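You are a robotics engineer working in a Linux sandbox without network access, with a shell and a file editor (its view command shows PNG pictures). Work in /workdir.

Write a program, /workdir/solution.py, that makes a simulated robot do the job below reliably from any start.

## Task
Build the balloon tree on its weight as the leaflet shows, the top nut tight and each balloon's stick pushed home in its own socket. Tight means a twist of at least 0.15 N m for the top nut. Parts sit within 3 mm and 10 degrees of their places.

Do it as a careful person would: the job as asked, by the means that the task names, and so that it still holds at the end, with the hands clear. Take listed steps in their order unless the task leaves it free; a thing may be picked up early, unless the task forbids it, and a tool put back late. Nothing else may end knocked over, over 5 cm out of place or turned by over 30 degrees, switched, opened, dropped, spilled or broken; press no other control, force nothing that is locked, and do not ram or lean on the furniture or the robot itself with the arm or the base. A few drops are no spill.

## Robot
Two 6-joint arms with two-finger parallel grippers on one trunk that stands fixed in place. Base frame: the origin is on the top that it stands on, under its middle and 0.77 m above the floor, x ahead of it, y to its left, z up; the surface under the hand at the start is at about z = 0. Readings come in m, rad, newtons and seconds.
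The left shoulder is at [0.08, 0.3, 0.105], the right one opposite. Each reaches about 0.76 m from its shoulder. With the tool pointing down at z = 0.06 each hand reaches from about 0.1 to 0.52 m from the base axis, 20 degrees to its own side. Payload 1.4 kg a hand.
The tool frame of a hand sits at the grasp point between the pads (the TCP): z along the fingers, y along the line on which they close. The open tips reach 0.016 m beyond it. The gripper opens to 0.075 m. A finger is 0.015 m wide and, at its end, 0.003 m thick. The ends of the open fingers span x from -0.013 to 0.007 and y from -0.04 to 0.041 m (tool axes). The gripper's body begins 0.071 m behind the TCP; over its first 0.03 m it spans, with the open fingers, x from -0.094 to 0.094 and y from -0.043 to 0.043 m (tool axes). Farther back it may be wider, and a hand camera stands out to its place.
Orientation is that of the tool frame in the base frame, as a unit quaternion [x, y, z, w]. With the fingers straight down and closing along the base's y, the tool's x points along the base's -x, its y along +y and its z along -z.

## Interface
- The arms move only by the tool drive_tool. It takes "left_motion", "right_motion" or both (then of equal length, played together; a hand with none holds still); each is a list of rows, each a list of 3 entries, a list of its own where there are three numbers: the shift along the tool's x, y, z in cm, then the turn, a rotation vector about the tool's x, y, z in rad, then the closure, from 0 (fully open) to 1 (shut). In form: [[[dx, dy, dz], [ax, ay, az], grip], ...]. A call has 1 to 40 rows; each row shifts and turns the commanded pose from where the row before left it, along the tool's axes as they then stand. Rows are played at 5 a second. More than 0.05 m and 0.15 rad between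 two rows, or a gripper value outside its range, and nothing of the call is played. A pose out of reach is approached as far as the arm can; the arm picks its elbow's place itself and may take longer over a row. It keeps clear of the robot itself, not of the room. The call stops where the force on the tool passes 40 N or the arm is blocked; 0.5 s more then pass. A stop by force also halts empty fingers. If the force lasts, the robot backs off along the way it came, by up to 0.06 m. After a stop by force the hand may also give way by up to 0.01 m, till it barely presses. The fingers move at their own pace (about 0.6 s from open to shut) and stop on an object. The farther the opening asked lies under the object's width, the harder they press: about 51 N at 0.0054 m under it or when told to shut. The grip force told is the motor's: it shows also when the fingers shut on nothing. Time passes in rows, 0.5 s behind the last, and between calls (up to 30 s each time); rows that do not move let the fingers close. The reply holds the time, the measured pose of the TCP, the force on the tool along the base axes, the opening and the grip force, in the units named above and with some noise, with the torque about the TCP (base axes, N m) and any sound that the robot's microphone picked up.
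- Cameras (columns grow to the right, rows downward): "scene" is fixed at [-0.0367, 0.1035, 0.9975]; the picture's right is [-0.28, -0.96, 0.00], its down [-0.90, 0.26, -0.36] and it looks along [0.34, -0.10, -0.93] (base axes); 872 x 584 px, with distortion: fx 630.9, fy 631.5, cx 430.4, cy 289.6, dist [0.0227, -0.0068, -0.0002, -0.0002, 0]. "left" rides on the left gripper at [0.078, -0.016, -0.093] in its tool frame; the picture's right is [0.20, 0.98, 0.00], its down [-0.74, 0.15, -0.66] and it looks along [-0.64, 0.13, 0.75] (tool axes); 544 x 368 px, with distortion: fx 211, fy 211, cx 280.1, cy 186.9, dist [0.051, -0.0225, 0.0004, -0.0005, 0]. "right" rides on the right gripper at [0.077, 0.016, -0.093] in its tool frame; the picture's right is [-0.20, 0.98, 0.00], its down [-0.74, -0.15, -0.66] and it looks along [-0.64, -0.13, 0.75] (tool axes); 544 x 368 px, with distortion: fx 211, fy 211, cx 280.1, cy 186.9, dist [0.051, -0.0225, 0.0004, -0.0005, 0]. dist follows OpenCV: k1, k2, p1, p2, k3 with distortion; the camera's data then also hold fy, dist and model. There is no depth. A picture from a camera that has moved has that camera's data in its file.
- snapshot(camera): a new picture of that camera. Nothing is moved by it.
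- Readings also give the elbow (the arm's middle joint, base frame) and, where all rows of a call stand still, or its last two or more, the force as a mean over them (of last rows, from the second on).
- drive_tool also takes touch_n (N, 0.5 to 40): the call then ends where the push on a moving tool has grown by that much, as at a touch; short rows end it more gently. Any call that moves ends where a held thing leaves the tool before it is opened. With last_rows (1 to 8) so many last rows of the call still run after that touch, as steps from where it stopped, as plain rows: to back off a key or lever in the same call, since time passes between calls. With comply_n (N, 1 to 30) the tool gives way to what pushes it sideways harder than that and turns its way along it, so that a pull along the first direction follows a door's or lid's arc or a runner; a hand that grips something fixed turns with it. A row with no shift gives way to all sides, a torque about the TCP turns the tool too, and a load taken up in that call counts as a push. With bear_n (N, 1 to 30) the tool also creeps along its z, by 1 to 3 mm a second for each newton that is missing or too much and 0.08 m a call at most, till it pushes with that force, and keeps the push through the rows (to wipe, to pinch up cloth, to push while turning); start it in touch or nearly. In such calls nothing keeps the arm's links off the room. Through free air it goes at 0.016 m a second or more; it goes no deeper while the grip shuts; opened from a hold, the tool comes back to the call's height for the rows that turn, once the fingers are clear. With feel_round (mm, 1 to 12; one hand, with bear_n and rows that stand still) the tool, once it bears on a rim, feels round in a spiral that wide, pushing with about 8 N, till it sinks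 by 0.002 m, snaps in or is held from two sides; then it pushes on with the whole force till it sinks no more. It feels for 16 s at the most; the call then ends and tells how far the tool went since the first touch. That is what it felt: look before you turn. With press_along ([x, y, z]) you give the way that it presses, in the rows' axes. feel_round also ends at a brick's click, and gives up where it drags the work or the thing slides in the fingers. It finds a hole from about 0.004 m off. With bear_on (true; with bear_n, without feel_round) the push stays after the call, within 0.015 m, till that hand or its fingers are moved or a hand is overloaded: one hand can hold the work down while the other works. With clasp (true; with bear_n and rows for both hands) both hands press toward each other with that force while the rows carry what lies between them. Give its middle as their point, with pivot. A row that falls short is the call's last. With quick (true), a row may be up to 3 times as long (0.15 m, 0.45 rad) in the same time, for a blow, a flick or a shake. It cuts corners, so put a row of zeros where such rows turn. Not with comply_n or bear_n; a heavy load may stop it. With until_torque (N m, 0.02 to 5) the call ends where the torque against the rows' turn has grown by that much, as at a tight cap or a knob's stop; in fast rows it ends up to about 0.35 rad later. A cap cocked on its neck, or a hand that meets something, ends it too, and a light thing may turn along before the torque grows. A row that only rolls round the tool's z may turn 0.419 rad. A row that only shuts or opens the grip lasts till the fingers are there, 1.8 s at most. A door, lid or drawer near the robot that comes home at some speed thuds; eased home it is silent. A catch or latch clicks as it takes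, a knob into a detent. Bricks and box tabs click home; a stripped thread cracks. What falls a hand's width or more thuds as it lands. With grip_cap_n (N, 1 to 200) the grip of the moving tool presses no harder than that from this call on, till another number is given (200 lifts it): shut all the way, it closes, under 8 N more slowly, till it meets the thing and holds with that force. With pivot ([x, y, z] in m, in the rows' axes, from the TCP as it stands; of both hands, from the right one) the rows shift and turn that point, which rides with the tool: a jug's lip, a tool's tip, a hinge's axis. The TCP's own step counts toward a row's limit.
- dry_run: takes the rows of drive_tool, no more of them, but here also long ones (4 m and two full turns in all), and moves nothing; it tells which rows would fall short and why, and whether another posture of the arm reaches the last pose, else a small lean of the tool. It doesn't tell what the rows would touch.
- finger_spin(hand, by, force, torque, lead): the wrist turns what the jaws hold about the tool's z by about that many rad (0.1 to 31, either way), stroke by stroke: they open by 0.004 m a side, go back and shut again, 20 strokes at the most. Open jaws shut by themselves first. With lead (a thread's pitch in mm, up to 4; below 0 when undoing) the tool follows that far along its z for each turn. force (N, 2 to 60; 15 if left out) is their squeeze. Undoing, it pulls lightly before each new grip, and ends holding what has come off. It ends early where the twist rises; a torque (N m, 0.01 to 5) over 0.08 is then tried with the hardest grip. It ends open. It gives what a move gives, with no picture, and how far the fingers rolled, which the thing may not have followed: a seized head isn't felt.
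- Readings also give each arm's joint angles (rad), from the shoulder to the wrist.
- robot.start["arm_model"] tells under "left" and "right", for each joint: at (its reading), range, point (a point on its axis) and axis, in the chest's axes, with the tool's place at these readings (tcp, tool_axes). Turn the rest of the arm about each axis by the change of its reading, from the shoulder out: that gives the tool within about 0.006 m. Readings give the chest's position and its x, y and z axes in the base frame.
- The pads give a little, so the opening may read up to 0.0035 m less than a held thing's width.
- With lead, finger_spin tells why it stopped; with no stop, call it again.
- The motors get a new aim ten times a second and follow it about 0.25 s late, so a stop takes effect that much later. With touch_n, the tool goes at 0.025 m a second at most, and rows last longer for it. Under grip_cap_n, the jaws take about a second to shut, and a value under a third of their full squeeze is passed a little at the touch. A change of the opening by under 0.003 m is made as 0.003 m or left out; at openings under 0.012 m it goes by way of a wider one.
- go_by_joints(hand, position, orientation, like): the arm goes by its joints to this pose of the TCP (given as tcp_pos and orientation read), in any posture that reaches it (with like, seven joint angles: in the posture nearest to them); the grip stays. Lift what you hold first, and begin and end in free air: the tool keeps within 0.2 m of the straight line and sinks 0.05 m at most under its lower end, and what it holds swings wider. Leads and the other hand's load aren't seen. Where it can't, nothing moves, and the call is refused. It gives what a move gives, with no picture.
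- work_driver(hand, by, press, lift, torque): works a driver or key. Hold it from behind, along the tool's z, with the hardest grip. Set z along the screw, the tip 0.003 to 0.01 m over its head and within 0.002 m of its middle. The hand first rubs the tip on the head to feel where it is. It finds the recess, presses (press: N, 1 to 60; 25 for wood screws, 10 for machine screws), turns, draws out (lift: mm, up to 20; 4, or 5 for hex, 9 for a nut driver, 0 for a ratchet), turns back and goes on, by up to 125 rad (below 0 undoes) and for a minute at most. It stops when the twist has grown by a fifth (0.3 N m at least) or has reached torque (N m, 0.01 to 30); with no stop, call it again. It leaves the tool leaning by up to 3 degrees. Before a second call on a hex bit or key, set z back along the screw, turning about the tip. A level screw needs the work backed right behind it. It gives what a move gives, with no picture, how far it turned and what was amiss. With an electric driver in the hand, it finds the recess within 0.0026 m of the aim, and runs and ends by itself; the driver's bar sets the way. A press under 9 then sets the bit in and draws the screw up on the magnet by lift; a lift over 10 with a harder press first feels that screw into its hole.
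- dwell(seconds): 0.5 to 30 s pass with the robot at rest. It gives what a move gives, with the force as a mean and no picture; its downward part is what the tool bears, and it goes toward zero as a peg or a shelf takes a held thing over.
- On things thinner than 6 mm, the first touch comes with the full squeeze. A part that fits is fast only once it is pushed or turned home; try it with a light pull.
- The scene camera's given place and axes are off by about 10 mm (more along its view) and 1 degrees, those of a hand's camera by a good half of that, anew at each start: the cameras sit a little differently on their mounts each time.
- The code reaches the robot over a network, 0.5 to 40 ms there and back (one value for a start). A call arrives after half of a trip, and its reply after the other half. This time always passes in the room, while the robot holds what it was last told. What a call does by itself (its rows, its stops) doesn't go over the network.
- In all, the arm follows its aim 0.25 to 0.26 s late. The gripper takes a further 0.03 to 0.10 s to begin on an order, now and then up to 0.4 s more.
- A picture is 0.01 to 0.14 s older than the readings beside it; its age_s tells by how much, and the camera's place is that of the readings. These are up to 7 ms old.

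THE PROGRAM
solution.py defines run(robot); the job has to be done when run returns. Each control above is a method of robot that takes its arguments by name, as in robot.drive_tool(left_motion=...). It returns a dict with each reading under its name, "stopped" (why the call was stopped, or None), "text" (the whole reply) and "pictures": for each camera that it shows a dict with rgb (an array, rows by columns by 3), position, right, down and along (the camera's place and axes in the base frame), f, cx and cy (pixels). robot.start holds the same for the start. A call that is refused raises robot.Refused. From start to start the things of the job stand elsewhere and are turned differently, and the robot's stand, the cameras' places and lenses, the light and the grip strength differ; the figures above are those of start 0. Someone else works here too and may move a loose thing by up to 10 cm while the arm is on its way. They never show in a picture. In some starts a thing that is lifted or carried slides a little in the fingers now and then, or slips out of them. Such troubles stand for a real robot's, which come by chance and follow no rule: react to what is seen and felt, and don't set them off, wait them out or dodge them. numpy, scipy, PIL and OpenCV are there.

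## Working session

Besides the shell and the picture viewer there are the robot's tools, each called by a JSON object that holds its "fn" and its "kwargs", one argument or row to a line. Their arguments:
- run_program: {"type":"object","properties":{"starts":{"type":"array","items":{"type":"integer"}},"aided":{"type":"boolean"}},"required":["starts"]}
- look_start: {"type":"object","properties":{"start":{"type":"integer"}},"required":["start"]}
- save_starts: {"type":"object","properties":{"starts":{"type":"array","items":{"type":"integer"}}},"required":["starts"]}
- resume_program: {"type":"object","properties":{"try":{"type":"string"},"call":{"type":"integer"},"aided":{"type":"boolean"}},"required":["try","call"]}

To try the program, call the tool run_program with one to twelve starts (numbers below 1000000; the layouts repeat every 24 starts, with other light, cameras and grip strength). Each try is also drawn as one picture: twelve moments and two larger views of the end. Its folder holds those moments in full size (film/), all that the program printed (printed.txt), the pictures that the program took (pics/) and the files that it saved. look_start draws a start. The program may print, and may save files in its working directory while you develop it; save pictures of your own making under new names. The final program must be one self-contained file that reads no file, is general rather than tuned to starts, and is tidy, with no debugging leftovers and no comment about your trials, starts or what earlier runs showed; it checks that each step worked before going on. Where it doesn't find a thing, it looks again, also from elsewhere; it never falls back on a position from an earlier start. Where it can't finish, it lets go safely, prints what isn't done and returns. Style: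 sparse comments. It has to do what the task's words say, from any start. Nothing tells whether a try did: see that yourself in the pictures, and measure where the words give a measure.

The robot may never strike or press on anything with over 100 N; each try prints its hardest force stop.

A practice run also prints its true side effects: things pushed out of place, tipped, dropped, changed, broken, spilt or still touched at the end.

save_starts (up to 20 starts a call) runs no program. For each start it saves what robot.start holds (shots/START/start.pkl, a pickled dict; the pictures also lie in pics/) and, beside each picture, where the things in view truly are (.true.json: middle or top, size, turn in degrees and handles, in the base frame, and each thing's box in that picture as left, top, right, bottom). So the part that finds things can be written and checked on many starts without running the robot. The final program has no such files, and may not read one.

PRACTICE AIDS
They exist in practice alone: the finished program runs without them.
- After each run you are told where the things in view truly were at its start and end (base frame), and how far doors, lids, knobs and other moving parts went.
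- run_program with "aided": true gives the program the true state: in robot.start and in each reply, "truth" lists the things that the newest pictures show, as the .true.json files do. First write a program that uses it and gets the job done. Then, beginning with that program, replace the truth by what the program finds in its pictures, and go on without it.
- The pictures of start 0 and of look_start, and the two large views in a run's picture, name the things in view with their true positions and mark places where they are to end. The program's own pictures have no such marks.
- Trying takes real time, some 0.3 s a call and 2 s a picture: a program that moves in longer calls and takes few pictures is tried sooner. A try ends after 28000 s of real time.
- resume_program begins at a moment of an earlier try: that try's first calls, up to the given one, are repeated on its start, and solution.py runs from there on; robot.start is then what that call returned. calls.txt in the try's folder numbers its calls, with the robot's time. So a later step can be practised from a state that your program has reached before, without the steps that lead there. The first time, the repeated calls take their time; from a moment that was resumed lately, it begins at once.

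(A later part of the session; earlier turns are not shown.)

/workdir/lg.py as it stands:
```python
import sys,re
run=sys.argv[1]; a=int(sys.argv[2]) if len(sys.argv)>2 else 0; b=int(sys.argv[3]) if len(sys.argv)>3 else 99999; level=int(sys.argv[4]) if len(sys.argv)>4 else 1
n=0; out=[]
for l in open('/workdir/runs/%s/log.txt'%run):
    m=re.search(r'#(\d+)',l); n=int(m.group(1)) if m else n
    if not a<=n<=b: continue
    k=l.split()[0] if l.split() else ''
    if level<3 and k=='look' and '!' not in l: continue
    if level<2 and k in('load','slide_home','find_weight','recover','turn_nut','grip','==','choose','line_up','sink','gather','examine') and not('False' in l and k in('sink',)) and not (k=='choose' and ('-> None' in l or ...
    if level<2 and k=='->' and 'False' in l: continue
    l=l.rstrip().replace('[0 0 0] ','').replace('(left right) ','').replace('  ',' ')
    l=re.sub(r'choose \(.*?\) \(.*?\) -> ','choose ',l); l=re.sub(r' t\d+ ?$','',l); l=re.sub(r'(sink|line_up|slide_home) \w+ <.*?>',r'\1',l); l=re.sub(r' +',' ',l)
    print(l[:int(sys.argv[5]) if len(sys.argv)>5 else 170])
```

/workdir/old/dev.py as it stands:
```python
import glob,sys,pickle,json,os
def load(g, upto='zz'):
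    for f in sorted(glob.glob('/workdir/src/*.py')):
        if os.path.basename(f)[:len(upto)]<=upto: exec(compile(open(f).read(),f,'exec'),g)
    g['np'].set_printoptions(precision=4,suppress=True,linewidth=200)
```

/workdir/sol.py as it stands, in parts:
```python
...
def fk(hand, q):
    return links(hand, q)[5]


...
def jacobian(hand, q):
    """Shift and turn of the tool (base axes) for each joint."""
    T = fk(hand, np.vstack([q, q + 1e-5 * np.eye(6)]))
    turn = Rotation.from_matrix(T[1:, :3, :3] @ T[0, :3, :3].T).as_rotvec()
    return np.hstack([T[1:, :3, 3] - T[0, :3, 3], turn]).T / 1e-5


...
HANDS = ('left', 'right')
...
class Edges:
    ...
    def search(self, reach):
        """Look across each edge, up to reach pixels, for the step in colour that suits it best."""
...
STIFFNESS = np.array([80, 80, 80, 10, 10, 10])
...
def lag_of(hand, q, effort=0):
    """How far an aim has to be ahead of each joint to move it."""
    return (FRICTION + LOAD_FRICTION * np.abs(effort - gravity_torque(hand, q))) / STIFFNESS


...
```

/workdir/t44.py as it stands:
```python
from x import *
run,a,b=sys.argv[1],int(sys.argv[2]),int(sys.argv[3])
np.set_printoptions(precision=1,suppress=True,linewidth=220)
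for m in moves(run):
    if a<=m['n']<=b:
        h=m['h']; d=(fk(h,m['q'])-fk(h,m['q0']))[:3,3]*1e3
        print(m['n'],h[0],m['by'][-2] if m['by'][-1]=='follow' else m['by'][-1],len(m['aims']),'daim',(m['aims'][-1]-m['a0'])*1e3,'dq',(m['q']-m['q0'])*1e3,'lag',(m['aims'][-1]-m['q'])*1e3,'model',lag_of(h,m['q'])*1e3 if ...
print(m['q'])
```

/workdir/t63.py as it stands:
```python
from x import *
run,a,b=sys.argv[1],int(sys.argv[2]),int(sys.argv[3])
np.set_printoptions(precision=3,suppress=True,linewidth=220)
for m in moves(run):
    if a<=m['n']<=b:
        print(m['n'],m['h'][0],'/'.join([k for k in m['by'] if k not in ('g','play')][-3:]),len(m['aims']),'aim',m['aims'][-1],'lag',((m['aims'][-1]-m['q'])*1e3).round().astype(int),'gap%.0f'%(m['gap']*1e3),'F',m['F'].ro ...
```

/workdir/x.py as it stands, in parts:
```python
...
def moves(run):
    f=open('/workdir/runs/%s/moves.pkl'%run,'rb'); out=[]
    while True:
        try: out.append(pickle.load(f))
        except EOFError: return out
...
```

View /workdir/v/a.png

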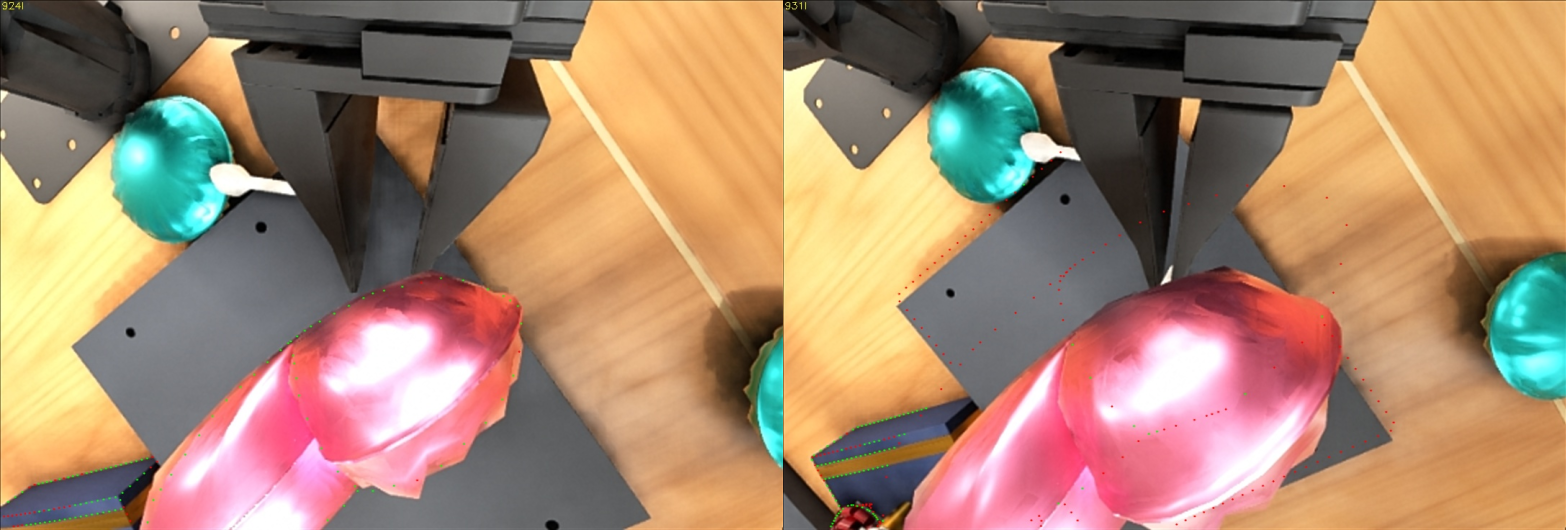

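```bash
cd /workdir; python lg.py 038_start3 755 800 3 170 | head -24; python t44.py 038_start3 762 766 | cut -c1-200; echo == 8; grep -n "cannot\|ck (trouble)" runs/038_start8/log.txt | head -3;  python lg.py 038_start8 1 330 1 170 | head -40
```

```text
choose (<star> star left stick/a-95/z41 [430 290 32] (body/a48/z91 [449 -20 255])) effort #755
take left star stick/a-95/z41 [430 290 32] 200 #755
 look #758 l: star 111/0.21 weight 43/0.22
 look #760 l: star 122/0.19 weight 35/0.19
 !! the fingers did not shut on the star (in grip) #766
== ck (trouble) #766
recover #766
 locate weight -> False [244 -18 0] #771
== ck #772 t1160 cpu 85 wall 1422
examine star #773
 look #780 l+l:
 gather (. . .) {'star': 1} -> star[429 291 31]/t99 missing {} #781
 look #781 l+l: star 217/0.57
== ck #782 t1182 cpu 86 wall 1441
choose (<star> star left stick/a96/z32 [435 289 29] (body/a48/z91 [ 415 -153 77])) effort #783
take left star stick/a96/z32 [435 289 29] 200 #783
 look #786 l: star 115/0.60
 look #788 l: star 115/0.59
 grip left star stick/a96/z32 [-6 1 1] (left) 200 -> gap4.6 F[-2 0 4] #792
look #795 l: star 50/0.47
load star moved [-0.6 1. -1.2 3.7 0.3 -0.4] gap4.6 F[ 0 0 -4]
fetched block 42/0.45 board 0/0.00
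== ck #796 t1199 cpu 87 wall 1457
choose (<star> star left held/a152/z0 None (body/a48/z91 [ 415 -154 78])) #796
762 l advance 1 daim [ -3.9  45.1 -10.9  -3.5  -3.8   0. ] dq [-0.6 -0.6  3.2 -5.4 -0.9  3.1] lag [  4.2  39.9   6.3 -31.7 -14.5   4.5] model  dp [ 0.3  0.1 -0.6] F [0. 0. 7.]
763 l advance 1 daim [ -0.6   7.    0.   -2.3  -2.7 -29.8] dq [ 0.6  1.8 -0.8 -0.2  0.4 -2.1] lag [  3.   45.1   7.2 -33.9 -17.6 -23.3] model  dp [ 0.3 -0.2 -0.5] F [-5.  0.  8.]
764 l advance 1 daim [0. 0. 0. 0. 0. 0.] dq [  1.5   1.5  -0.8 -31.4  -3.  -11.7] lag [  1.6  43.6   8.   -2.5 -14.5 -11.6] model  dp [ 8.3 -1.1 -1.2] F [-5.  0.  6.]
765 l advance 1 daim [0. 0. 0. 0. 0. 0.] dq [ 0.6 11.5  2.  -4.9  0.4  0.2] lag [  1.   32.1   6.    2.4 -14.9 -11.7] model  dp [-0.2 -0.2 -4.7] F [-1.  0.  6.]
766 l fetch 3 daim [ -15.6  -61.5 -103.6   96.1   18.8   -5.4] dq [ -8.9 -11.9 -63.3  68.1   1.5  -6.4] lag [ -5.8 -17.5 -34.3  30.4   2.4 -10.8] model [ 6.  21.8 16.  10.4 11.3 14.1] dp [ 2.3  3.6 20
[0.4 0.1 1.5 1.2 1.6 1.6]
== 8
96:== ck (trouble) #261 t398
437:== ck (trouble) #966 t1464
574:== ck (trouble) #1277 t1857
stand_weight #91
 best_stand -> [244 8 0] yaw -15 from [244 8 0] yaw -15, [0.71 0.55 0.89 0.68 0.91 0.91 0.78 0.76 0.82 0.91 0.84 0.89 0.91] #91 t174 cpu13
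take right sleeve body/a48/z4 [372 -42 12] 200 #108
fetched block 31/0.36 board 32/0.34
put right <lower sleeve> #120
 feel_in True 0.5,0.3,3.8 0.8,0.2,-1.0 0.9,0.3,-2.3 0.7,0.2,-3.1 0.6,0.5,-6.3 gap20.7 F[ 0 -2 1] #150
 -> off [ 0.3 0.1 -0.1 -0.1 0. -0.2] TRUE weight [247, 6, 64] y-15.0 t0 | sleeve [226, -168, 30] y140.0 t0 | sleeve [247, 7, 47] y15.0
take right bow dome/a-35/z8 [ 228 -327 12] 200 #163
fetched block 0/0.00 board 57/0.46
put right <bow> #176
 feel_in True 0.3,0.4,4.7 -0.4,0.6,2.4 0.2,-0.3,-1.1 0.1,0.1,-1.7 0.5,1.2,-1.6 0.2,1.1,-1.8 0.3,1.0,-1.9 0.2,1.3,-2.1 0.1,1.1,-2.2 -0.5,1.3,-8.8 gap37.7 F[-4 -1 2] #198
 -> off [-0. -0. -0.2 0. -0.1 89.8] TRUE weight [247, 6, 64] y-15.0 t0 | bow [235, -40, 42] y24.0
take right hub4 socket/a-11/z17 [ 380 -161 19] 200 #218
fetched block 51/0.46 board 49/0.55
put right <four-socket hub> #230
 feel_in True 0.2,0.0,5.3 -0.6,0.3,2.6 -0.7,0.6,-1.7 -0.1,0.2,-3.9 0.0,0.1,-6.9 gap12.4 F[ 0 -1 1] #247
 -> off [-0.4 0.4 0.1 0.6 -0.1 -0.6] TRUE weight [247, 6, 64] y-15.0 t0 | hub4 [247, 7, 72] y-106.0
 locate weight -> False [245 8 0] #266
 take_stock #266
 tour #266
take right sleeve body/a24/z4 [ 223 -167 30] 200 #321
```

```bash
cd /workdir; for s in 0 1 2 3 4 5 7 8 9; do grep -m1 "gather" runs/038_start$s/log.txt | sed 's/.*missing/missing/' | cut -c1-60; done; python - <<'E'
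import glob,re,collections
A=collections.defaultdict(list)
for f in sorted(glob.glob('runs/038_start*/log.txt')):
    L=open(f).read().split('\n')
    for i,l in enumerate(L):
        if l.startswith('take '):
            kind=l.split()[2]; v=[]
            for m in L[i+1:i+6]:
                if m.strip().startswith('look'):
                    r=re.search(kind+r' (\d+)/([\d.]+)',m)
                    if r: v.append((float(r.group(2)),int(r.group(1))))
                else: ok=m.strip().startswith('grip'); break
            if v: A[kind].append('%.2f/%d%s'%(*v[-1],'' if ok else '!'))
for k,v in A.items(): print(k,' '.join(sorted(v)[:9]),'n',len(v))
E
```

```text
missing {} #46 t84 cpu6
missing {} #89 t159 cpu7
missing {} #46 t82 cpu7
missing {} #89 t158 cpu7
missing {} #46 t84 cpu7
missing {} #46 t82 cpu7
missing {} #46 t84 cpu6
missing {'sleeve': 1} #89 t160 cpu6
missing {} #132 t233 cpu7
sleeve 0.03/65! 0.26/26 0.31/43 0.34/20 0.35/78 0.36/43 0.39/74 0.43/42 0.43/53! n 19
bow 0.37/121 0.39/64 0.40/65 0.42/162 0.42/65 0.42/65 0.42/65! 0.44/64 0.45/77 n 10
hub4 0.40/154 0.42/154 0.42/165 0.44/165 0.45/168 0.46/151 0.46/168 0.48/167 0.49/149 n 9
hub2 0.52/135 0.58/139 0.66/129 0.67/149 0.70/146 0.72/169 0.74/171 0.76/168 0.77/167 n 9
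nut 0.39/86 0.42/65 0.43/64 0.45/64 0.50/89 0.52/89 0.53/95 0.60/63 0.60/90 n 9
purple 0.39/52 0.41/85 0.42/101 0.42/66 0.49/118 0.50/61 0.51/102 0.52/62 0.52/85 n 20
star 0.19/122! 0.43/107 0.51/98 0.52/103 0.57/112 0.57/115 0.58/121 0.58/89 0.59/115 n 10
pink 0.41/95 0.43/49 0.46/63 0.47/56 0.48/98 0.52/52 0.52/53 0.52/62 0.52/66 n 16
teal 0.24/98! 0.25/94 0.27/49 0.32/59 0.38/36 0.39/54 0.40/49 0.45/54 0.46/118 n 29
```

```bash
cd /workdir; python lg.py 038_start8 885 1060 2 190 | head -50; echo ==2; python lg.py 038_start2 712 760 2 190; python t63.py 038_start2 724 740
```

```text
 grip left teal stick/a-47/z32 (left) 6 -> gap5.1 F[1 0 1] #890
load teal moved [ 0.1 0. -0.1 -0.1 1. -0.9] gap4.4 F[-1 -1 -4]
fetched block 8/0.14 board 0/0.00
== ck #894 t1352 cpu 91 wall 1653
choose (<right teal balloon> teal left held/a-47/z0 None (body/a144/z103 [316 28 319])) #894
hand_over left body/a144/z103 [316 28 319] #894
 load teal moved [-0.2 0. 0. 0.1 0.1 0.2] gap4.4 F[0 1 4]
 load teal moved [-1. 0.1 1.1 -0.4 -0.4 0.8] gap4.4 F[0 1 3]
 grip right teal body/a144/z103 -> gap30.8 F[-4 -3 -1] #910
 load teal moved [-1.5 0.2 1.4 1.3 -1.4 0.2] gap30.8 F[-4 -3 0]
== ck #915 t1386 cpu 94 wall 1684
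choose (<right teal balloon> teal right held/a140/z0 None (stick/a84/z41 [251 -12 328])) #915
hand_over right stick/a84/z41 [251 -12 328] #915
 load teal moved [-0.1 0. 0.2 -0.1 0.1 -0.1] gap30.8 F[4 4 3]
 load teal moved [ 0.1 0.1 0. 0.1 0.1 -0.2] gap30.8 F[5 4 2]
 grip left teal stick/a84/z41 -> gap4.1 F[-3 1 -1] #931
 load teal moved [ 0.7 -0.6 1.1 -0.2 -2.4 -1.6] gap4.1 F[-2 2 0]
== ck #936 t1413 cpu 95 wall 1712
choose (<right teal balloon> teal left held/a-80/z0 None None) #936
put left <right teal balloon> #936
 load teal moved [-2.8 0.7 6.1 2.6 -1.1 0.8] gap4.1 F[ 1 0 -2]
 line_up -> rel[ 0.1 0.5 20.3 2.7 0.1 0.1] gap4.1 F[ 2 -1 0] #951
 feel_in False 0.1,0.5,2.3 0.1,-0.1,0.4 -0.3,-0.4,-0.1 -1.3,-0.1,-0.6 -2.0,-0.1,-0.7 -1.8,-0.1,-0.5 -1.9,-0.4,-0.5 -1.4,3.0,-0.2 -0.9,4.6,-0.5 gap4.1 F[ 1 -2 0] #959
 slide_home -> False rel[-0.9 4.6 17.5 1.3 0.6 -0.6] gap4.1 F[ 1 -2 0] #959
 load teal moved [ 0.2 0. 0.1 0.3 -0.2 0.4] gap4.1 F[-4 2 -2]
 !! the teal has slid in the fingers (in put) #965
== ck (trouble) #966
recover #966
 locate weight -> False [245 8 0] #971
== ck #972 t1468 cpu 101 wall 1769
choose (<right teal balloon> teal left held/a-78/z0 None (body/a144/z103 [392 -98 326])) #972
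hand_over left body/a144/z103 [392 -98 326] #972
 load teal moved [ 0.2 -0.2 0.3 0.1 0.3 0.8] gap4.1 F[-7 5 -2]
 load teal moved [-0.1 0.1 0.2 0.1 -0.1 -0.1] gap4.1 F[-6 4 -2]
 grip right teal body/a144/z103 -> gap30.8 F[-5 -2 0] #988
 load teal moved [-1. 0.3 0.8 0.1 1.2 -0.4] gap30.8 F[-5 -1 1]
== ck #993 t1495 cpu 103 wall 1800
choose (<right teal balloon> teal right held/a144/z0 None (stick/a84/z41 [406 91 252])) #993
hand_over right stick/a84/z41 [406 91 252] #993
 load teal moved [ 1.5 -0.3 1.3 -0.2 2.5 -0.2] gap30.8 F[-9 -6 0]
 load teal moved [ 0.9 0.1 -0.7 -0.2 0.3 -0.2] gap30.8 F[-9 -6 0]
 grip left teal stick/a84/z41 -> gap5.1 F[-3 2 0] #1008
 load teal moved [-0.4 -0.1 2.4 0.4 -1.2 -0.2] gap4.8 F[-3 1 0]
== ck #1013 t1517 cpu 104 wall 1823
choose (<right teal balloon> teal left held/a-83/z0 None None) #1013
put left <right teal balloon> #1013
 load teal moved [-0.9 -0.1 -0.2 0. 0.5 0.3] gap4.6 F[-3 4 -2]
 line_up -> rel[ 0.1 -0. 23.1 -0.3 0.4 -0. ] gap4.6 F[ 2 -1 2] #1027
 feel_in True 0.1,-0.0,5.1 -0.0,0.3,2.9 -0.2,0.3,-0.8 -0.6,0.3,-2.0 -0.2,0.2,-6.6 gap4.6 F[-2 2 2] #1031
 sink 0 1 -> True rel[-0.4 0.3 0.8 0.1 0.3 0.2] gap4.6 F[ 4 -2 3] #1032
==2
 grip left purple body/a24/z106 [1 0 0] (left) 6 -> gap32.1 F[6 1 3] #719
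load purple moved [ 1. 0. 0.9 1. -2. -0.9] gap31.1 F[-7 -1 -5]
fetched block 54/0.45 board 37/0.38
== ck #723 t1070 cpu 81 wall 1382
choose (<left purple heart> purple left held/a-22/z0 None (stick/a84/z41 [ 461 -113 90])) #723
hand_over left stick/a84/z41 [ 461 -113 90] #723
 load purple moved [ 0.3 0.2 0.2 0.5 -0.1 0.4] gap31.1 F[ 0 -1 3]
 load purple moved [-0.5 0. -1.3 1.2 1.5 1.1] gap31.1 F[0 0 2]
 grip right purple stick/a84/z41 -> gap4.8 F[-6 0 -1] #738
 load purple moved [ 0.4 -0.1 0.4 1.4 0.1 0.7] gap4.8 F[-6 -1 -1]
== ck #743 t1096 cpu 82 wall 1415
choose (<left purple heart> purple right held/a80/z0 None None) #743
put right <left purple heart> #743
 !! the right arm was held up (in put) #745
== ck (trouble) #745
recover #745
 locate weight -> False [221 -37 0] #750
== ck #751 t1110 cpu 83 wall 1433
choose (<left purple heart> purple right held/a80/z0 None None) #751
put right <left purple heart> #751
 load purple moved [-0.4 0. 0.9 0.3 0.3 0.2] gap4.8 F[4 0 2]
724 l hand_over/advance/build 28 aim [0.577 0.566 1.137 0.684 1.148 0.174] lag [ -8  18  14 -18 -18   8] gap31 F [ 0 -1  3]
726 r hand_over/advance/build 1 aim [ 1.273 -0.53   2.262  1.055  2.279  1.906] lag [ 26  15  13 -20  -4  35] gap22 F [0 0 1]
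727 r hand_over/advance/build 38 aim [ 0.236  0.186  1.732  0.658  0.891 -0.963] lag [ 20  11  35 -49  19  11] gap22 F [1 0 4]
732 r grip/hand_over/advance 4 aim [ 0.287  0.201  1.786  0.529  0.936 -0.825] lag [ 20   9  42 -66  20  37] gap22 F [ 2 -2  3]
735 r grip/hand_over/advance 4 aim [ 0.324  0.248  1.789  0.458  0.956 -0.789] lag [ 21  14  38 -59  22  33] gap22 F [1 0 3]
736 r hand_over/advance/build 1 aim [ 0.307  0.26   1.762  0.476  0.876 -0.813] lag [  9  16  11 -34 -26   7] gap22 F [-4  0  0]
737 r hand_over/advance/build 1 aim [ 0.302  0.256  1.761  0.476  0.867 -0.813] lag [  5  10  11 -34  -9   9] gap22 F [-6  0  0]
738 r hand_over/advance/build 1 aim [ 0.302  0.256  1.761  0.476  0.867 -0.813] lag [  9   9  11 -34 -10  20] gap5 F [-6  0 -1]
739 l hand_over/advance/build 1 aim [0.577 0.566 1.137 0.684 1.148 0.174] lag [ -3  15  11 -17  -6   7] gap48 F [-1  0  2]
740 l hand_over/advance/build 6 aim [0.53  0.422 1.182 0.801 1.108 0.116] lag [ -8 -30  17  20 -16 -10] gap48 F [ 8 -5  4]
```

```bash
cd /workdir; cat > t65.py <<'E'
"""desync: my lag against the lag that the force reading implies"""
from x import *
np.set_printoptions(precision=0,suppress=True,linewidth=220)
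def resid(m):
    h=m['h']; lag=m['aims'][-1]-m['q']; true=-(np.r_[m['F'],m['M']]@jacobian(h,m['q']))/STIFFNESS
    d=lag-true; return d, jacobian(h,m['q'])@d
if __name__=='__main__':
    run=sys.argv[1]
    for hand in HANDS:
        M=[m for m in moves(run) if m['h']==hand]; R=np.array([resid(m)[1] for m in M])*1e3; n=np.array([m['n'] for m in M])
        print(hand)
        for k in range(0,len(M),int(sys.argv[2])):
            s=slice(k,k+int(sys.argv[2])); print('  ',n[s][0],n[s][-1],np.median(R[s],0),'sd',R[s].std(0))
E
python t65.py 038_start2 22
```

```text
left
   1 106 [ 0.  0. -2.  4.  4. -0.] sd [16. 14. 15. 81. 90. 13.]
   107 199 [-3.  2. -2.  8. 15. -7.] sd [14. 10. 13. 58. 66. 41.]
   200 437 [ -1.  -1.   3. -23.  -0.   1.] sd [18. 11. 15. 75. 99. 21.]
   523 682 [  1.   1.   5. -10. -28.   5.] sd [18.  5. 10. 45. 81. 35.]
   683 712 [  0.  -2.   3. -15.  -4.  -4.] sd [10.  3.  9. 30. 52. 31.]
   714 827 [ 3.  0.  0.  1. -6.  2.] sd [ 28.   8.  16.  57. 139.  22.]
   828 884 [  1.  -3.  -1. -15.   4.   2.] sd [ 23.  12.  16.  69. 109.  26.]
   885 989 [  1.  -4.   2. -28. -13.  -6.] sd [16. 11. 14. 66. 90. 16.]
right
   2 60 [ -1.  -1.  -3. -11.   0.   5.] sd [17. 16. 19. 91. 99. 13.]
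   65 153 [  3.   6.   0.  36. -10.   2.] sd [13.  8.  9. 49. 64. 15.]
   154 216 [ 11.   7.   2.  43. -57. -24.] sd [14.  9. 10. 44. 73. 17.]
   217 256 [  7.  -1.  -0.  -4. -33.  -6.] sd [13.  5.  6. 23. 63. 14.]
   260 296 [  6.   6.   4.  30. -29.  -5.] sd [ 5. 10.  7. 54. 24. 11.]
   297 340 [  4.   3.   2.  15. -14.   5.] sd [ 21.  17.  10.  83. 101.  11.]
   342 379 [  4.   4.   3.  25. -21.   2.] sd [ 6. 12.  4. 57. 31. 18.]
   381 424 [  7.   5.   4.  24. -34.  -0.] sd [15.  7.  7. 40. 75. 12.]
   425 457 [ 18.  32.  10. 140. -92.   7.] sd [ 16.  23.   9. 111.  78.  47.]
   458 479 [  20.   39.   10.  168. -105.   24.] sd [ 6.  5.  2. 23. 22. 53.]
   480 501 [  9.  35.   5. 151. -52. -12.] sd [ 18.  29.   2. 130.  80.  51.]
   502 524 [ -0.   7.   2.  21.  -1. -35.] sd [ 20.  33.   5. 150.  94.  41.]
   525 570 [-4.  8. -4. 24.  1. -1.] sd [ 9. 15. 15. 94. 57. 15.]
   573 599 [-10.  -4. -11. -41.  47.  -3.] sd [ 9. 16. 10. 84. 62.  9.]
   600 625 [ -9.   0. -11. -19.  44.   3.] sd [ 8. 13.  8. 67. 48. 10.]
   626 656 [-3.  8. -3. 17.  5. -3.] sd [10. 18.  9. 93. 59.  9.]
   673 769 [  4.   5.   3.  21. -31.   5.] sd [16.  7. 12. 47. 85. 27.]
   770 810 [-14.  -5. -16. -23.  74.   9.] sd [ 20.  13.  22.  86. 107.  24.]
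   813 947 [-0.  3.  2. 25.  2.  4.] sd [ 16.   9.  11.  82. 278. 319.]
   949 994 [-9. -1. -6. -8. 32.  6.] sd [ 21.  21.  38. 148. 115.  24.]
   995 1027 [  6.   0.   6.  16. -42.  -4.] sd [12.  5. 11. 31. 61. 14.]
   1028 1028 [  0.   6.  24.  72. -68.  31.] sd [0. 0. 0. 0. 0. 0.]
```

```bash
cd /workdir; cat > t66.py <<'E'
from x import *
np.set_printoptions(precision=2,suppress=True,linewidth=220)
for run in ('038_start3','038_start9','038_start2'):
  for hand in HANDS:
    M=[m for m in moves(run) if m['h']==hand and m['n']<700]
    lag=np.array([m['aims'][-1]-m['q'] for m in M]); tau=np.array([-(np.r_[m['F'],m['M']]@jacobian(hand,m['q'])) for m in M])
    ok=np.abs(lag).max(1)<.1
    k=(lag*tau)[ok].sum(0)/(lag*lag)[ok].sum(0)
    print(run,hand,'K',k,'res mrad',((tau/k-lag)[ok].std(0)*1e3).round(1),'lag sd',(lag[ok].std(0)*1e3).round(1))
E
python t66.py
```

```text
038_start3 left K [ 20.29  -8.17  52.92 -25.7    1.91  -1.23] res mrad [ 28.4  79.6  21.8  47.2 130.  160.4] lag sd [ 6.5 19.4 19.2 16.3 14.6 22.8]
038_start3 right K [31.03 34.51 80.96 -4.51  5.    5.23] res mrad [ 14.9  21.2   8.  167.6  45.4  24.7] lag sd [ 4.6 15.9 14.8 15.1 13.8 13.1]
038_start9 left K [39.24 19.11 99.41  2.27 -0.21  5.98] res mrad [  16.3   43.5    7.   408.8 1496.6   27.2] lag sd [ 7.3 15.8 13.6 19.4 15.  13.5]
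038_start9 right K [ 22.26   7.05  91.09 -21.64   2.22  -0.94] res mrad [ 19.9  96.4   9.5  43.8 127.4 162.8] lag sd [ 6.7 15.1 14.1 14.5 13.9 20.7]
038_start2 left K [37.64 34.04 80.06 -1.69  0.6   4.74] res mrad [ 19.3  22.5   8.2 475.2 561.7  29. ] lag sd [ 6.5 15.8 14.5 16.2 14.1 12.1]
038_start2 right K [ 12.19   9.82  80.48 -18.22   6.39  -0.82] res mrad [ 38.6  68.2  11.2  50.5  38.4 178.7] lag sd [ 7.2 15.  14.3 15.4 13.6 20.5]
```

```bash
cd /workdir; cat > t65.py <<'E'
"""desync: residual lag after travels"""
from x import *
np.set_printoptions(precision=0,suppress=True,linewidth=220)
def resid(m):
    h=m['h']; A=np.vstack([m['a0'],m['aims']]); w=np.zeros(6)
    for d in np.diff(A,axis=0): w=np.clip(w+d/.02,-1,1)
    d=m['aims'][-1]-m['q']-w*lag_of(h,m['q']); T=fk(h,m['q']); e=jacobian(h,m['q'])@d
    return d,e
if __name__=='__main__':
    run=sys.argv[1]
    for m in moves(run):
        if m['h'][0]==sys.argv[2] and int(sys.argv[3])<=m['n']<=int(sys.argv[4]) and 'travel' in m['by']:
            d,e=resid(m); print(m['n'],len(m['aims']),d*1e3,e*1e3,m['aims'][-1].round(1).tolist())
E
python t65.py 038_start2 r 150 800
```

```text
154 16 [-1. -2. -1.  3. -1. -4.] [-0.  0.  1.  3. -1.  2.] [-0.7, 0.2, 2.1, 1.4, 1.6, -0.0]
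166 36 [ 3. -2. -6. -4.  2. -6.] [  0.   1.   4.   2. -15.   0.] [0.4, 0.1, 2.5, -1.2, 1.0, 0.9]
188 24 [ 1. -3.  0. -6.  6.  6.] [ 1. -0.  1. -0. -6. -5.] [0.6, -0.3, 1.7, 1.4, 0.8, -1.3]
205 31 [ 2.  1. -6. -2.  0.  1.] [ 1.  1.  1.  2. -6.  1.] [0.4, 0.2, 2.0, 1.2, 1.0, 1.2]
240 16 [ 7. -2. -6.  3. -3.  8.] [ 1.  3.  2.  6. -6. -1.] [0.2, 0.2, 1.8, 1.0, 1.8, 0.7]
242 27 [  2.  -3.  -2. -10.  -3.  -2.] [  2.   2.   3.   5. -15.   6.] [0.2, -0.1, 2.4, 0.1, 1.1, -1.1]
248 16 [ 1. -4.  1. -3. -2.  2.] [ 0.  1.  1.  3. -5. -0.] [0.1, -0.3, 2.3, 0.6, 1.2, -0.5]
260 17 [ 1.  1. -4. -2.  1.  2.] [ 1.  1.  1.  5. -2. -1.] [1.1, -0.4, 2.1, 0.9, 1.8, 0.3]
290 20 [-0.  1. -3. -3. -2. -1.] [ 2.  0.  1.  2. -5.  2.] [0.1, -0.0, 2.1, 0.8, 1.8, 0.5]
302 25 [ -0.   1. -10.   3.  -2.  -1.] [ 1.  1.  3.  6. -2.  2.] [1.0, -0.0, 1.7, 1.1, 1.3, -0.6]
331 17 [ 2.  7. -5. -9.  4. -2.] [ 2.  2.  1.  0. -7.  1.] [0.7, -0.4, 2.5, 0.2, 2.0, -0.1]
333 21 [  1.   5. -18.  12.   2.  -1.] [ 2.  0.  3. -1. -1.  3.] [0.2, 0.5, 1.5, 1.4, 1.7, 1.1]
340 34 [ -1.   2.  -9.   1.   2. -12.] [ 2.  2.  2.  0. -1. 10.] [0.9, 0.1, 2.0, 1.1, 2.0, -1.1]
351 21 [ -3.  -3.  -7.  -2.   6. -10.] [ 2.  1.  3.  6. -8.  5.] [1.4, -0.0, 1.9, 1.2, 2.0, -1.8]
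379 30 [ 0.  7. -6. -5. -0. -1.] [ 3. -1.  1. -1. -4.  1.] [-0.2, -0.2, 2.4, 0.3, 1.5, -0.2]
381 23 [ 6.  1. -7.  2. -1. 10.] [ 3.  1.  2.  1. -5. -4.] [-0.4, 0.1, 2.1, 0.8, 1.6, 1.3]
384 16 [  4.  10. -18.  11.   1.   1.] [ 3.  1.  2. -1.  2.  3.] [0.1, 0.2, 1.9, 1.0, 2.3, 1.4]
386 3 [  4.  18. -16.  10.  13.  10.] [  3.  -1.  -0. -13.   4.  -5.] [0.1, 0.2, 1.9, 1.0, 2.3, 1.4]
388 3 [ 3.  1. -0. -1. -3.  0.] [ 0.  1. -1.  3.  0.  3.] [0.1, 0.2, 1.9, 1.0, 2.3, 1.4]
390 3 [ 2.  1. -1.  1. -0.  1.] [ 0.  1. -0.  0.  0.  1.] [0.1, 0.2, 1.9, 1.0, 2.3, 1.4]
395 23 [ 4.  4. -8.  2. -7.  1.] [ 2.  1.  1.  4. -5.  2.] [-0.6, 0.2, 2.0, 1.1, 1.1, 1.2]
407 34 [ 0.  2. -8.  1. -6.  7.] [-0.  1.  3.  6.  5.  1.] [0.7, -0.4, 2.3, 0.5, 0.9, -0.6]
431 21 [ 5.  3. -6.  2.  4.  1.] [ 1. -0.  1. -3.  1.  2.] [-0.8, -0.4, 1.6, 1.3, 1.6, 0.0]
439 17 [ -3.   4. -10.   2.  14.  19.] [  3.   0.   1.  -2. -11. -25.] [1.0, 0.2, 1.4, 1.4, 1.6, -0.0]
540 26 [ 15.  22.  -2. -18.  16.  10.] [-3.  5. -5. -2.  6. -3.] [1.2, 0.0, 2.3, -0.4, 1.4, -0.1]
552 21 [13.  2.  3. -3. 11. 17.] [ -2.   3.  -0.   4. -10.  -3.] [1.0, 0.2, 1.3, 1.4, 2.2, 1.0]
673 21 [  2. -28.  34. -11.  -3.   8.] [-2.  5. -3.  2. -8. -2.] [-0.8, -0.4, 1.6, 1.3, 1.6, -0.0]
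676 21 [ 28.  -7.  16. -42.  -1.  31.] [ -2.   5.  -2.   8. -10.   4.] [0.5, -0.3, 2.2, 1.2, 0.8, 1.8]
678 28 [ 21.  14.   9. -12.   8.  27.] [-2.  5. -4.  6. -2. -1.] [1.3, -0.5, 2.3, 1.1, 2.3, 1.9]
727 38 [ 14.  -7.  17. -32.   2.  25.] [-1.  6. -0.  9. -5. -3.] [0.2, 0.2, 1.7, 0.7, 0.9, -1.0]
745 52 [ 32.  -7.  30. -78.  20.  44.] [ -2.   6.  -2.  13. -11.   3.] [0.7, -0.6, 2.6, 0.3, 0.5, -1.1]
752 4 [ 2. -3. -1. -1. -4. -7.] [-1.  1.  2.  6. -8.  7.] [0.7, -0.6, 2.6, 0.3, 0.5, -1.1]
781 34 [-5. -3. -4. -0. -3. -0.] [-1. -1.  2. -4. -7. -3.] [-0.8, -0.4, 1.6, 1.3, 1.6, 0.0]
783 36 [-1. -1. -7.  2.  2. -6.] [  2.   0.   3.   3. -10.   1.] [0.8, 0.4, 1.6, 0.3, 1.0, -0.4]
795 50 [ -5.  -2.   4.  -9. -11.   2.] [ 1.  1.  1. 12. -2.  0.] [0.4, -0.4, 2.2, 0.7, 1.5, 0.8]
```

```bash
cd /workdir; python t65.py 038_start0 r 380 700 | cut -c1-90 | tail -8; python t44.py 038_start0 645 662 | cut -c1-200;  python t65.py 038_start8 l 500 960 | cut -c1-90 | tail -5; python t44.py 038_start8 952 960 | cut -c1-200
```

```text
461 23 [-2.  1. -5.  6.  3.  1.] [-0. -1.  1. -3.  2. -2.] [-0.3, 0.6, 1.5, 1.4, 1.7, -0.4
472 29 [ 1. -8. -6.  8.  4. 10.] [-0. -0.  3. 14.  2. -5.] [1.4, -0.4, 2.5, -0.0, 2.4, 0.3
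504 26 [  1.  -2. -10.   7.   4.  -7.] [  2.  -0.   2.  -0. -10.   6.] [0.4, 0.3, 1.8, 1.1
599 35 [ 1. -4. -7.  0.  2.  5.] [ 0.  1.  4. 10. -0. -2.] [1.2, -0.0, 2.4, -0.4, 1.3, -0.
609 27 [-3. -6. -1. -2. -6.  0.] [ 0. -0.  2. 10.  1. -1.] [1.0, 0.2, 1.3, 1.3, 2.3, 1.0]
675 31 [ 2. -1. -4.  0.  2. -2.] [ 0.  0.  2. -1. -7.  1.] [0.2, -0.4, 2.2, 0.1, 0.8, -1.5
697 31 [ 2. -2. -5.  3.  2. -2.] [ 0.  1.  1.  0. -7.  4.] [0.3, 0.6, 1.7, 1.3, 0.5, 0.8]
699 23 [  2.   1.   6. -13.   2.  -3.] [ 0.  0. -1.  1. -8.  2.] [0.5, -0.3, 2.7, -0.2, 1.
646 r advance 1 daim [ 0.  -6.3 26.7  0.   0.  59.1] dq [  0.3 -10.9  17.8  -2.2   3.6  26.6] lag [  3.2 -19.6  14.4  -3.2   4.8  16.1] model  dp [-1.1 -1.9 -0.8] F [4. 6. 5.]
647 r advance 1 daim [  0.    8.2   9.3   0.  -28.3  11.1] dq [ 0.9 -1.   3.1  0.5  0.6 18.9] lag [  2.3 -10.4  20.6  -3.7 -24.2   8.3] model  dp [-0.3  0.4 -0.5] F [4. 6. 7.]
648 r advance 1 daim [  0.    0.  -10.9   0.   13.4 -38.6] dq [ -0.3  -0.4   0.4  -0.7   1.3 -10.2] lag [  2.6 -10.1   9.3  -3.  -12.1 -20.1] model  dp [ 0.2 -0.6  0.2] F [2. 3. 2.]
649 r advance 1 daim [  0.   35.5   0.    0.  -11.1 -11.3] dq [  0.7   1.9  -0.4  -3.5  -1.4 -12.4] lag [  1.9  23.5   9.7   0.6 -21.9 -19. ] model  dp [ 0.1  0.7 -0.5] F [-0. -3.  3.]
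650 r advance 1 daim [  0.    7.4   0.    0.  -10.6  -8.2] dq [ -0.4   2.9  -0.5  -6.4  -2.3 -15.6] lag [  2.3  28.   10.2   7.  -30.3 -11.6] model  dp [ 0.6  1.  -0.8] F [-2. -4.  2.]
651 r advance 1 daim [  0.  -16.5  -0.5   0.    2.4   3.1] dq [-0.1 -0.1  0.2 -2.1  1.  -3. ] lag [  2.4  11.6   9.5   9.1 -28.9  -5.5] model  dp [0.3 0.1 0.1] F [ 0. -3.  1.]
652 r advance 1 daim [  0.   -0.1   0.   -0.9  -1.5 -11.1] dq [ 0.1  0.1 -0.1  0.1 -0.2 -0.9] lag [  2.3  11.4   9.6   8.1 -30.1 -15.6] model  dp [-0.1  0.  -0. ] F [ 0. -4.  0.]
653 r advance 1 daim [  0.  -32.1   0.    0.    0.4   7.2] dq [-0.8 -2.1  0.4 -0.4  0.7  0.4] lag [  3.1 -18.6   9.2   8.5 -30.4  -8.8] model  dp [ 0.2 -0.4  0.7] F [3. 5. 3.]
654 r advance 1 daim [ 0.  -2.6  0.  -0.3  0.3  0.4] dq [-0.1 -0.7  0.3  0.1 -0.8 -0.1] lag [  3.1 -20.5   8.9   8.1 -29.3  -8.3] model  dp [-0.1 -0.1  0.1] F [2. 7. 6.]
655 r advance 1 daim [ 0.  44.3  0.   0.  -7.2 -7.9] dq [ 0.4  2.2 -0.8  0.6 -1.8 -1.6] lag [  2.8  21.5   9.8   7.5 -34.7 -14.6] model  dp [-0.2  0.4 -0.7] F [-2. -6. -0.]
656 r advance 1 daim [ 0.   6.  -0.   0.  -0.6 -7.4] dq [ 0.6  0.9 -0.1 -3.8 -0.3 -9.9] lag [  2.2  26.7   9.8  11.3 -35.  -12.1] model  dp [ 0.2  0.6 -0.2] F [-1. -5. -1.]
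657 r advance 1 daim [  0.  -15.1  -0.1  -3.1   6.1   3.6] dq [-0.7 -0.3 -0.  -1.6 -0.1 -2.4] lag [  2.9  11.8   9.8   9.8 -28.8  -6. ] model  dp [0.3 0.  0.2] F [ 0. -3.  1.]
658 r advance 1 daim [  0.  -32.5  -0.   -1.6  -0.6   0. ] dq [ 0.4 -0.4 -0.5 -0.1  0.8 -0.1] lag [  2.5 -20.3  10.3   8.3 -30.3  -5.9] model  dp [0.  0.1 0.4] F [ 1.  1. -0.]
659 r advance 1 daim [ 0.  -3.3 -0.5 -0.1  0.2  0. ] dq [-0.4 -1.2  0.4 -0.5 -0.6  0.7] lag [  2.9 -22.3   9.3   8.7 -29.5  -6.6] model  dp [-0.  -0.1  0.3] F [3. 5. 3.]
660 r advance 1 daim [ 0.  10.8  0.  -0.5  1.   0. ] dq [-0.   0.1  0.1 -0.1 -0.   0.1] lag [  2.9 -11.6   9.2   8.3 -28.5  -6.7] model  dp [ 0.   0.  -0.1] F [2. 4. 4.]
661 r advance 1 daim [ 0.   0.1  0.  -0.1 -0.1  0. ] dq [-0.1 -0.   0.3  0.1 -0.   0. ] lag [  3.  -11.5   8.9   8.2 -28.6  -6.7] model  dp [ 0.  -0.1 -0.1] F [2. 4. 3.]
662 r build 3 daim [ -24.4   66.3 -112.    65.5   49.8   26.5] dq [-12.9  30.4 -68.6  49.1   8.7  16.7] lag [ -8.5  24.4 -34.5  24.6  12.6   3.1] model [ 6.  19.4 16.1 13.6 18.1 14.1] dp [ 5.7 -1.7  6
[ 0.5 -0.2  2.5  0.4  0.6  1. ]
883 32 [  7. -14.  -7.  10.  -2.  -3.] [  1.  -0.   3.   8. -10.  -7.] [-0.9, 0.1, 2.4, 1.
896 61 [  8.  14. -21.  26.   7. -24.] [ 4. -3.  1.  8. -5.  3.] [0.4, -0.5, 2.6, -0.9, 0.
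916 36 [ 10.   2. -24.  12.   5.  -1.] [ 1. -1.  6.  9. -3. -7.] [-0.8, -0.4, 1.6, 1.2, 1.
920 24 [  5.   6. -13.   2.   3.   3.] [ 0. -1.  4. -4. -3. -2.] [0.4, -0.7, 2.4, -0.1, 0.
937 28 [  4.  -3. -11.   6.   5.   1.] [ 1. -1.  4. -4. -8.  0.] [0.7, -0.3, 2.4, 0.2, 1.5
952 l advance 1 daim [ 35.3   0.    0.5   0.   55.4 -44.9] dq [ 27.8   0.1  -0.9   0.3  37.9 -20.5] lag [ 11.3  -6.8  -9.8   7.   19.6 -16.7] model  dp [-2.1 -1.7 -0.9] F [2. 1. 0.]
953 l advance 1 daim [ -7.7  25.9   0.    0.  -44.9   8. ] dq [ 0.4  2.4  1.2 -2.6 -0.6 -3.2] lag [  3.2  16.7 -11.    9.6 -24.6  -5.4] model  dp [-0.  -0.2 -0.9] F [-3.  3.  1.]
954 l advance 1 daim [ 0.   6.3  0.3  0.  -9.8  0. ] dq [ 0.5  5.   0.1 -5.  -1.2  0.2] lag [  2.7  17.9 -10.7  14.6 -33.1  -5.6] model  dp [ 0.4 -0.9 -0.8] F [-3.  3.  1.]
955 l advance 1 daim [  0.    2.6   0.1  -3.3  -5.4 -35. ] dq [ -1.    3.5  -0.   -7.8  -5.7 -20.4] lag [  3.8  17.1 -10.6  19.1 -32.7 -20.3] model  dp [ 0.6 -0.7 -0.2] F [-4.  3.  0.]
956 l advance 1 daim [ -0.2  -9.6   0.   -7.8  -9.5 -27.5] dq [ -1.7  -1.1   0.3  -7.   -8.5 -32.3] lag [  5.3   8.6 -10.9  18.4 -33.7 -15.5] model  dp [ 0.2 -0.2  0.7] F [-1.  1.  1.]
957 l advance 1 daim [ -1.7   4.6   0.2  -7.   -0.5 -12.4] dq [  1.8   1.   -0.7  -1.5  -1.1 -10.9] lag [  1.8  12.2  -9.9  12.9 -33.2 -17. ] model  dp [-0.3 -0.5 -0. ] F [-2.  2.  1.]
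958 l advance 1 daim [  0.  -28.8   0.   26.1  26.4  88.8] dq [-1.8 -3.4 -0.7  4.3  1.6 47.4] lag [  3.6 -13.2  -9.2  34.7  -8.4  24.4] model  dp [ 0.1 -0.7  1.9] F [ 3. -2. -0.]
959 l advance 1 daim [ 0.   5.7  0.   9.6  1.6 22.1] dq [-2.4 -1.4 -0.6  4.9 -1.1 29.9] lag [ 6.  -6.1 -8.6 39.4 -5.8 16.6] model  dp [-0.1 -0.1  0.7] F [ 1. -2. -0.]
960 l build 4 daim [-59.5  28.5 -52.5  28.5 -37.8 -82.8] dq [-48.   11.1 -27.1  37.1 -30.5 -45.4] lag [ -5.5  11.3 -34.   30.7 -13.  -20.9] model [ 6.  12.5 17.8 18.8 11.6 14.4] dp [8.5 9.4 0.8] F [-5
[0.4 0.2 1.7 1.2 0.5 0.8]
```

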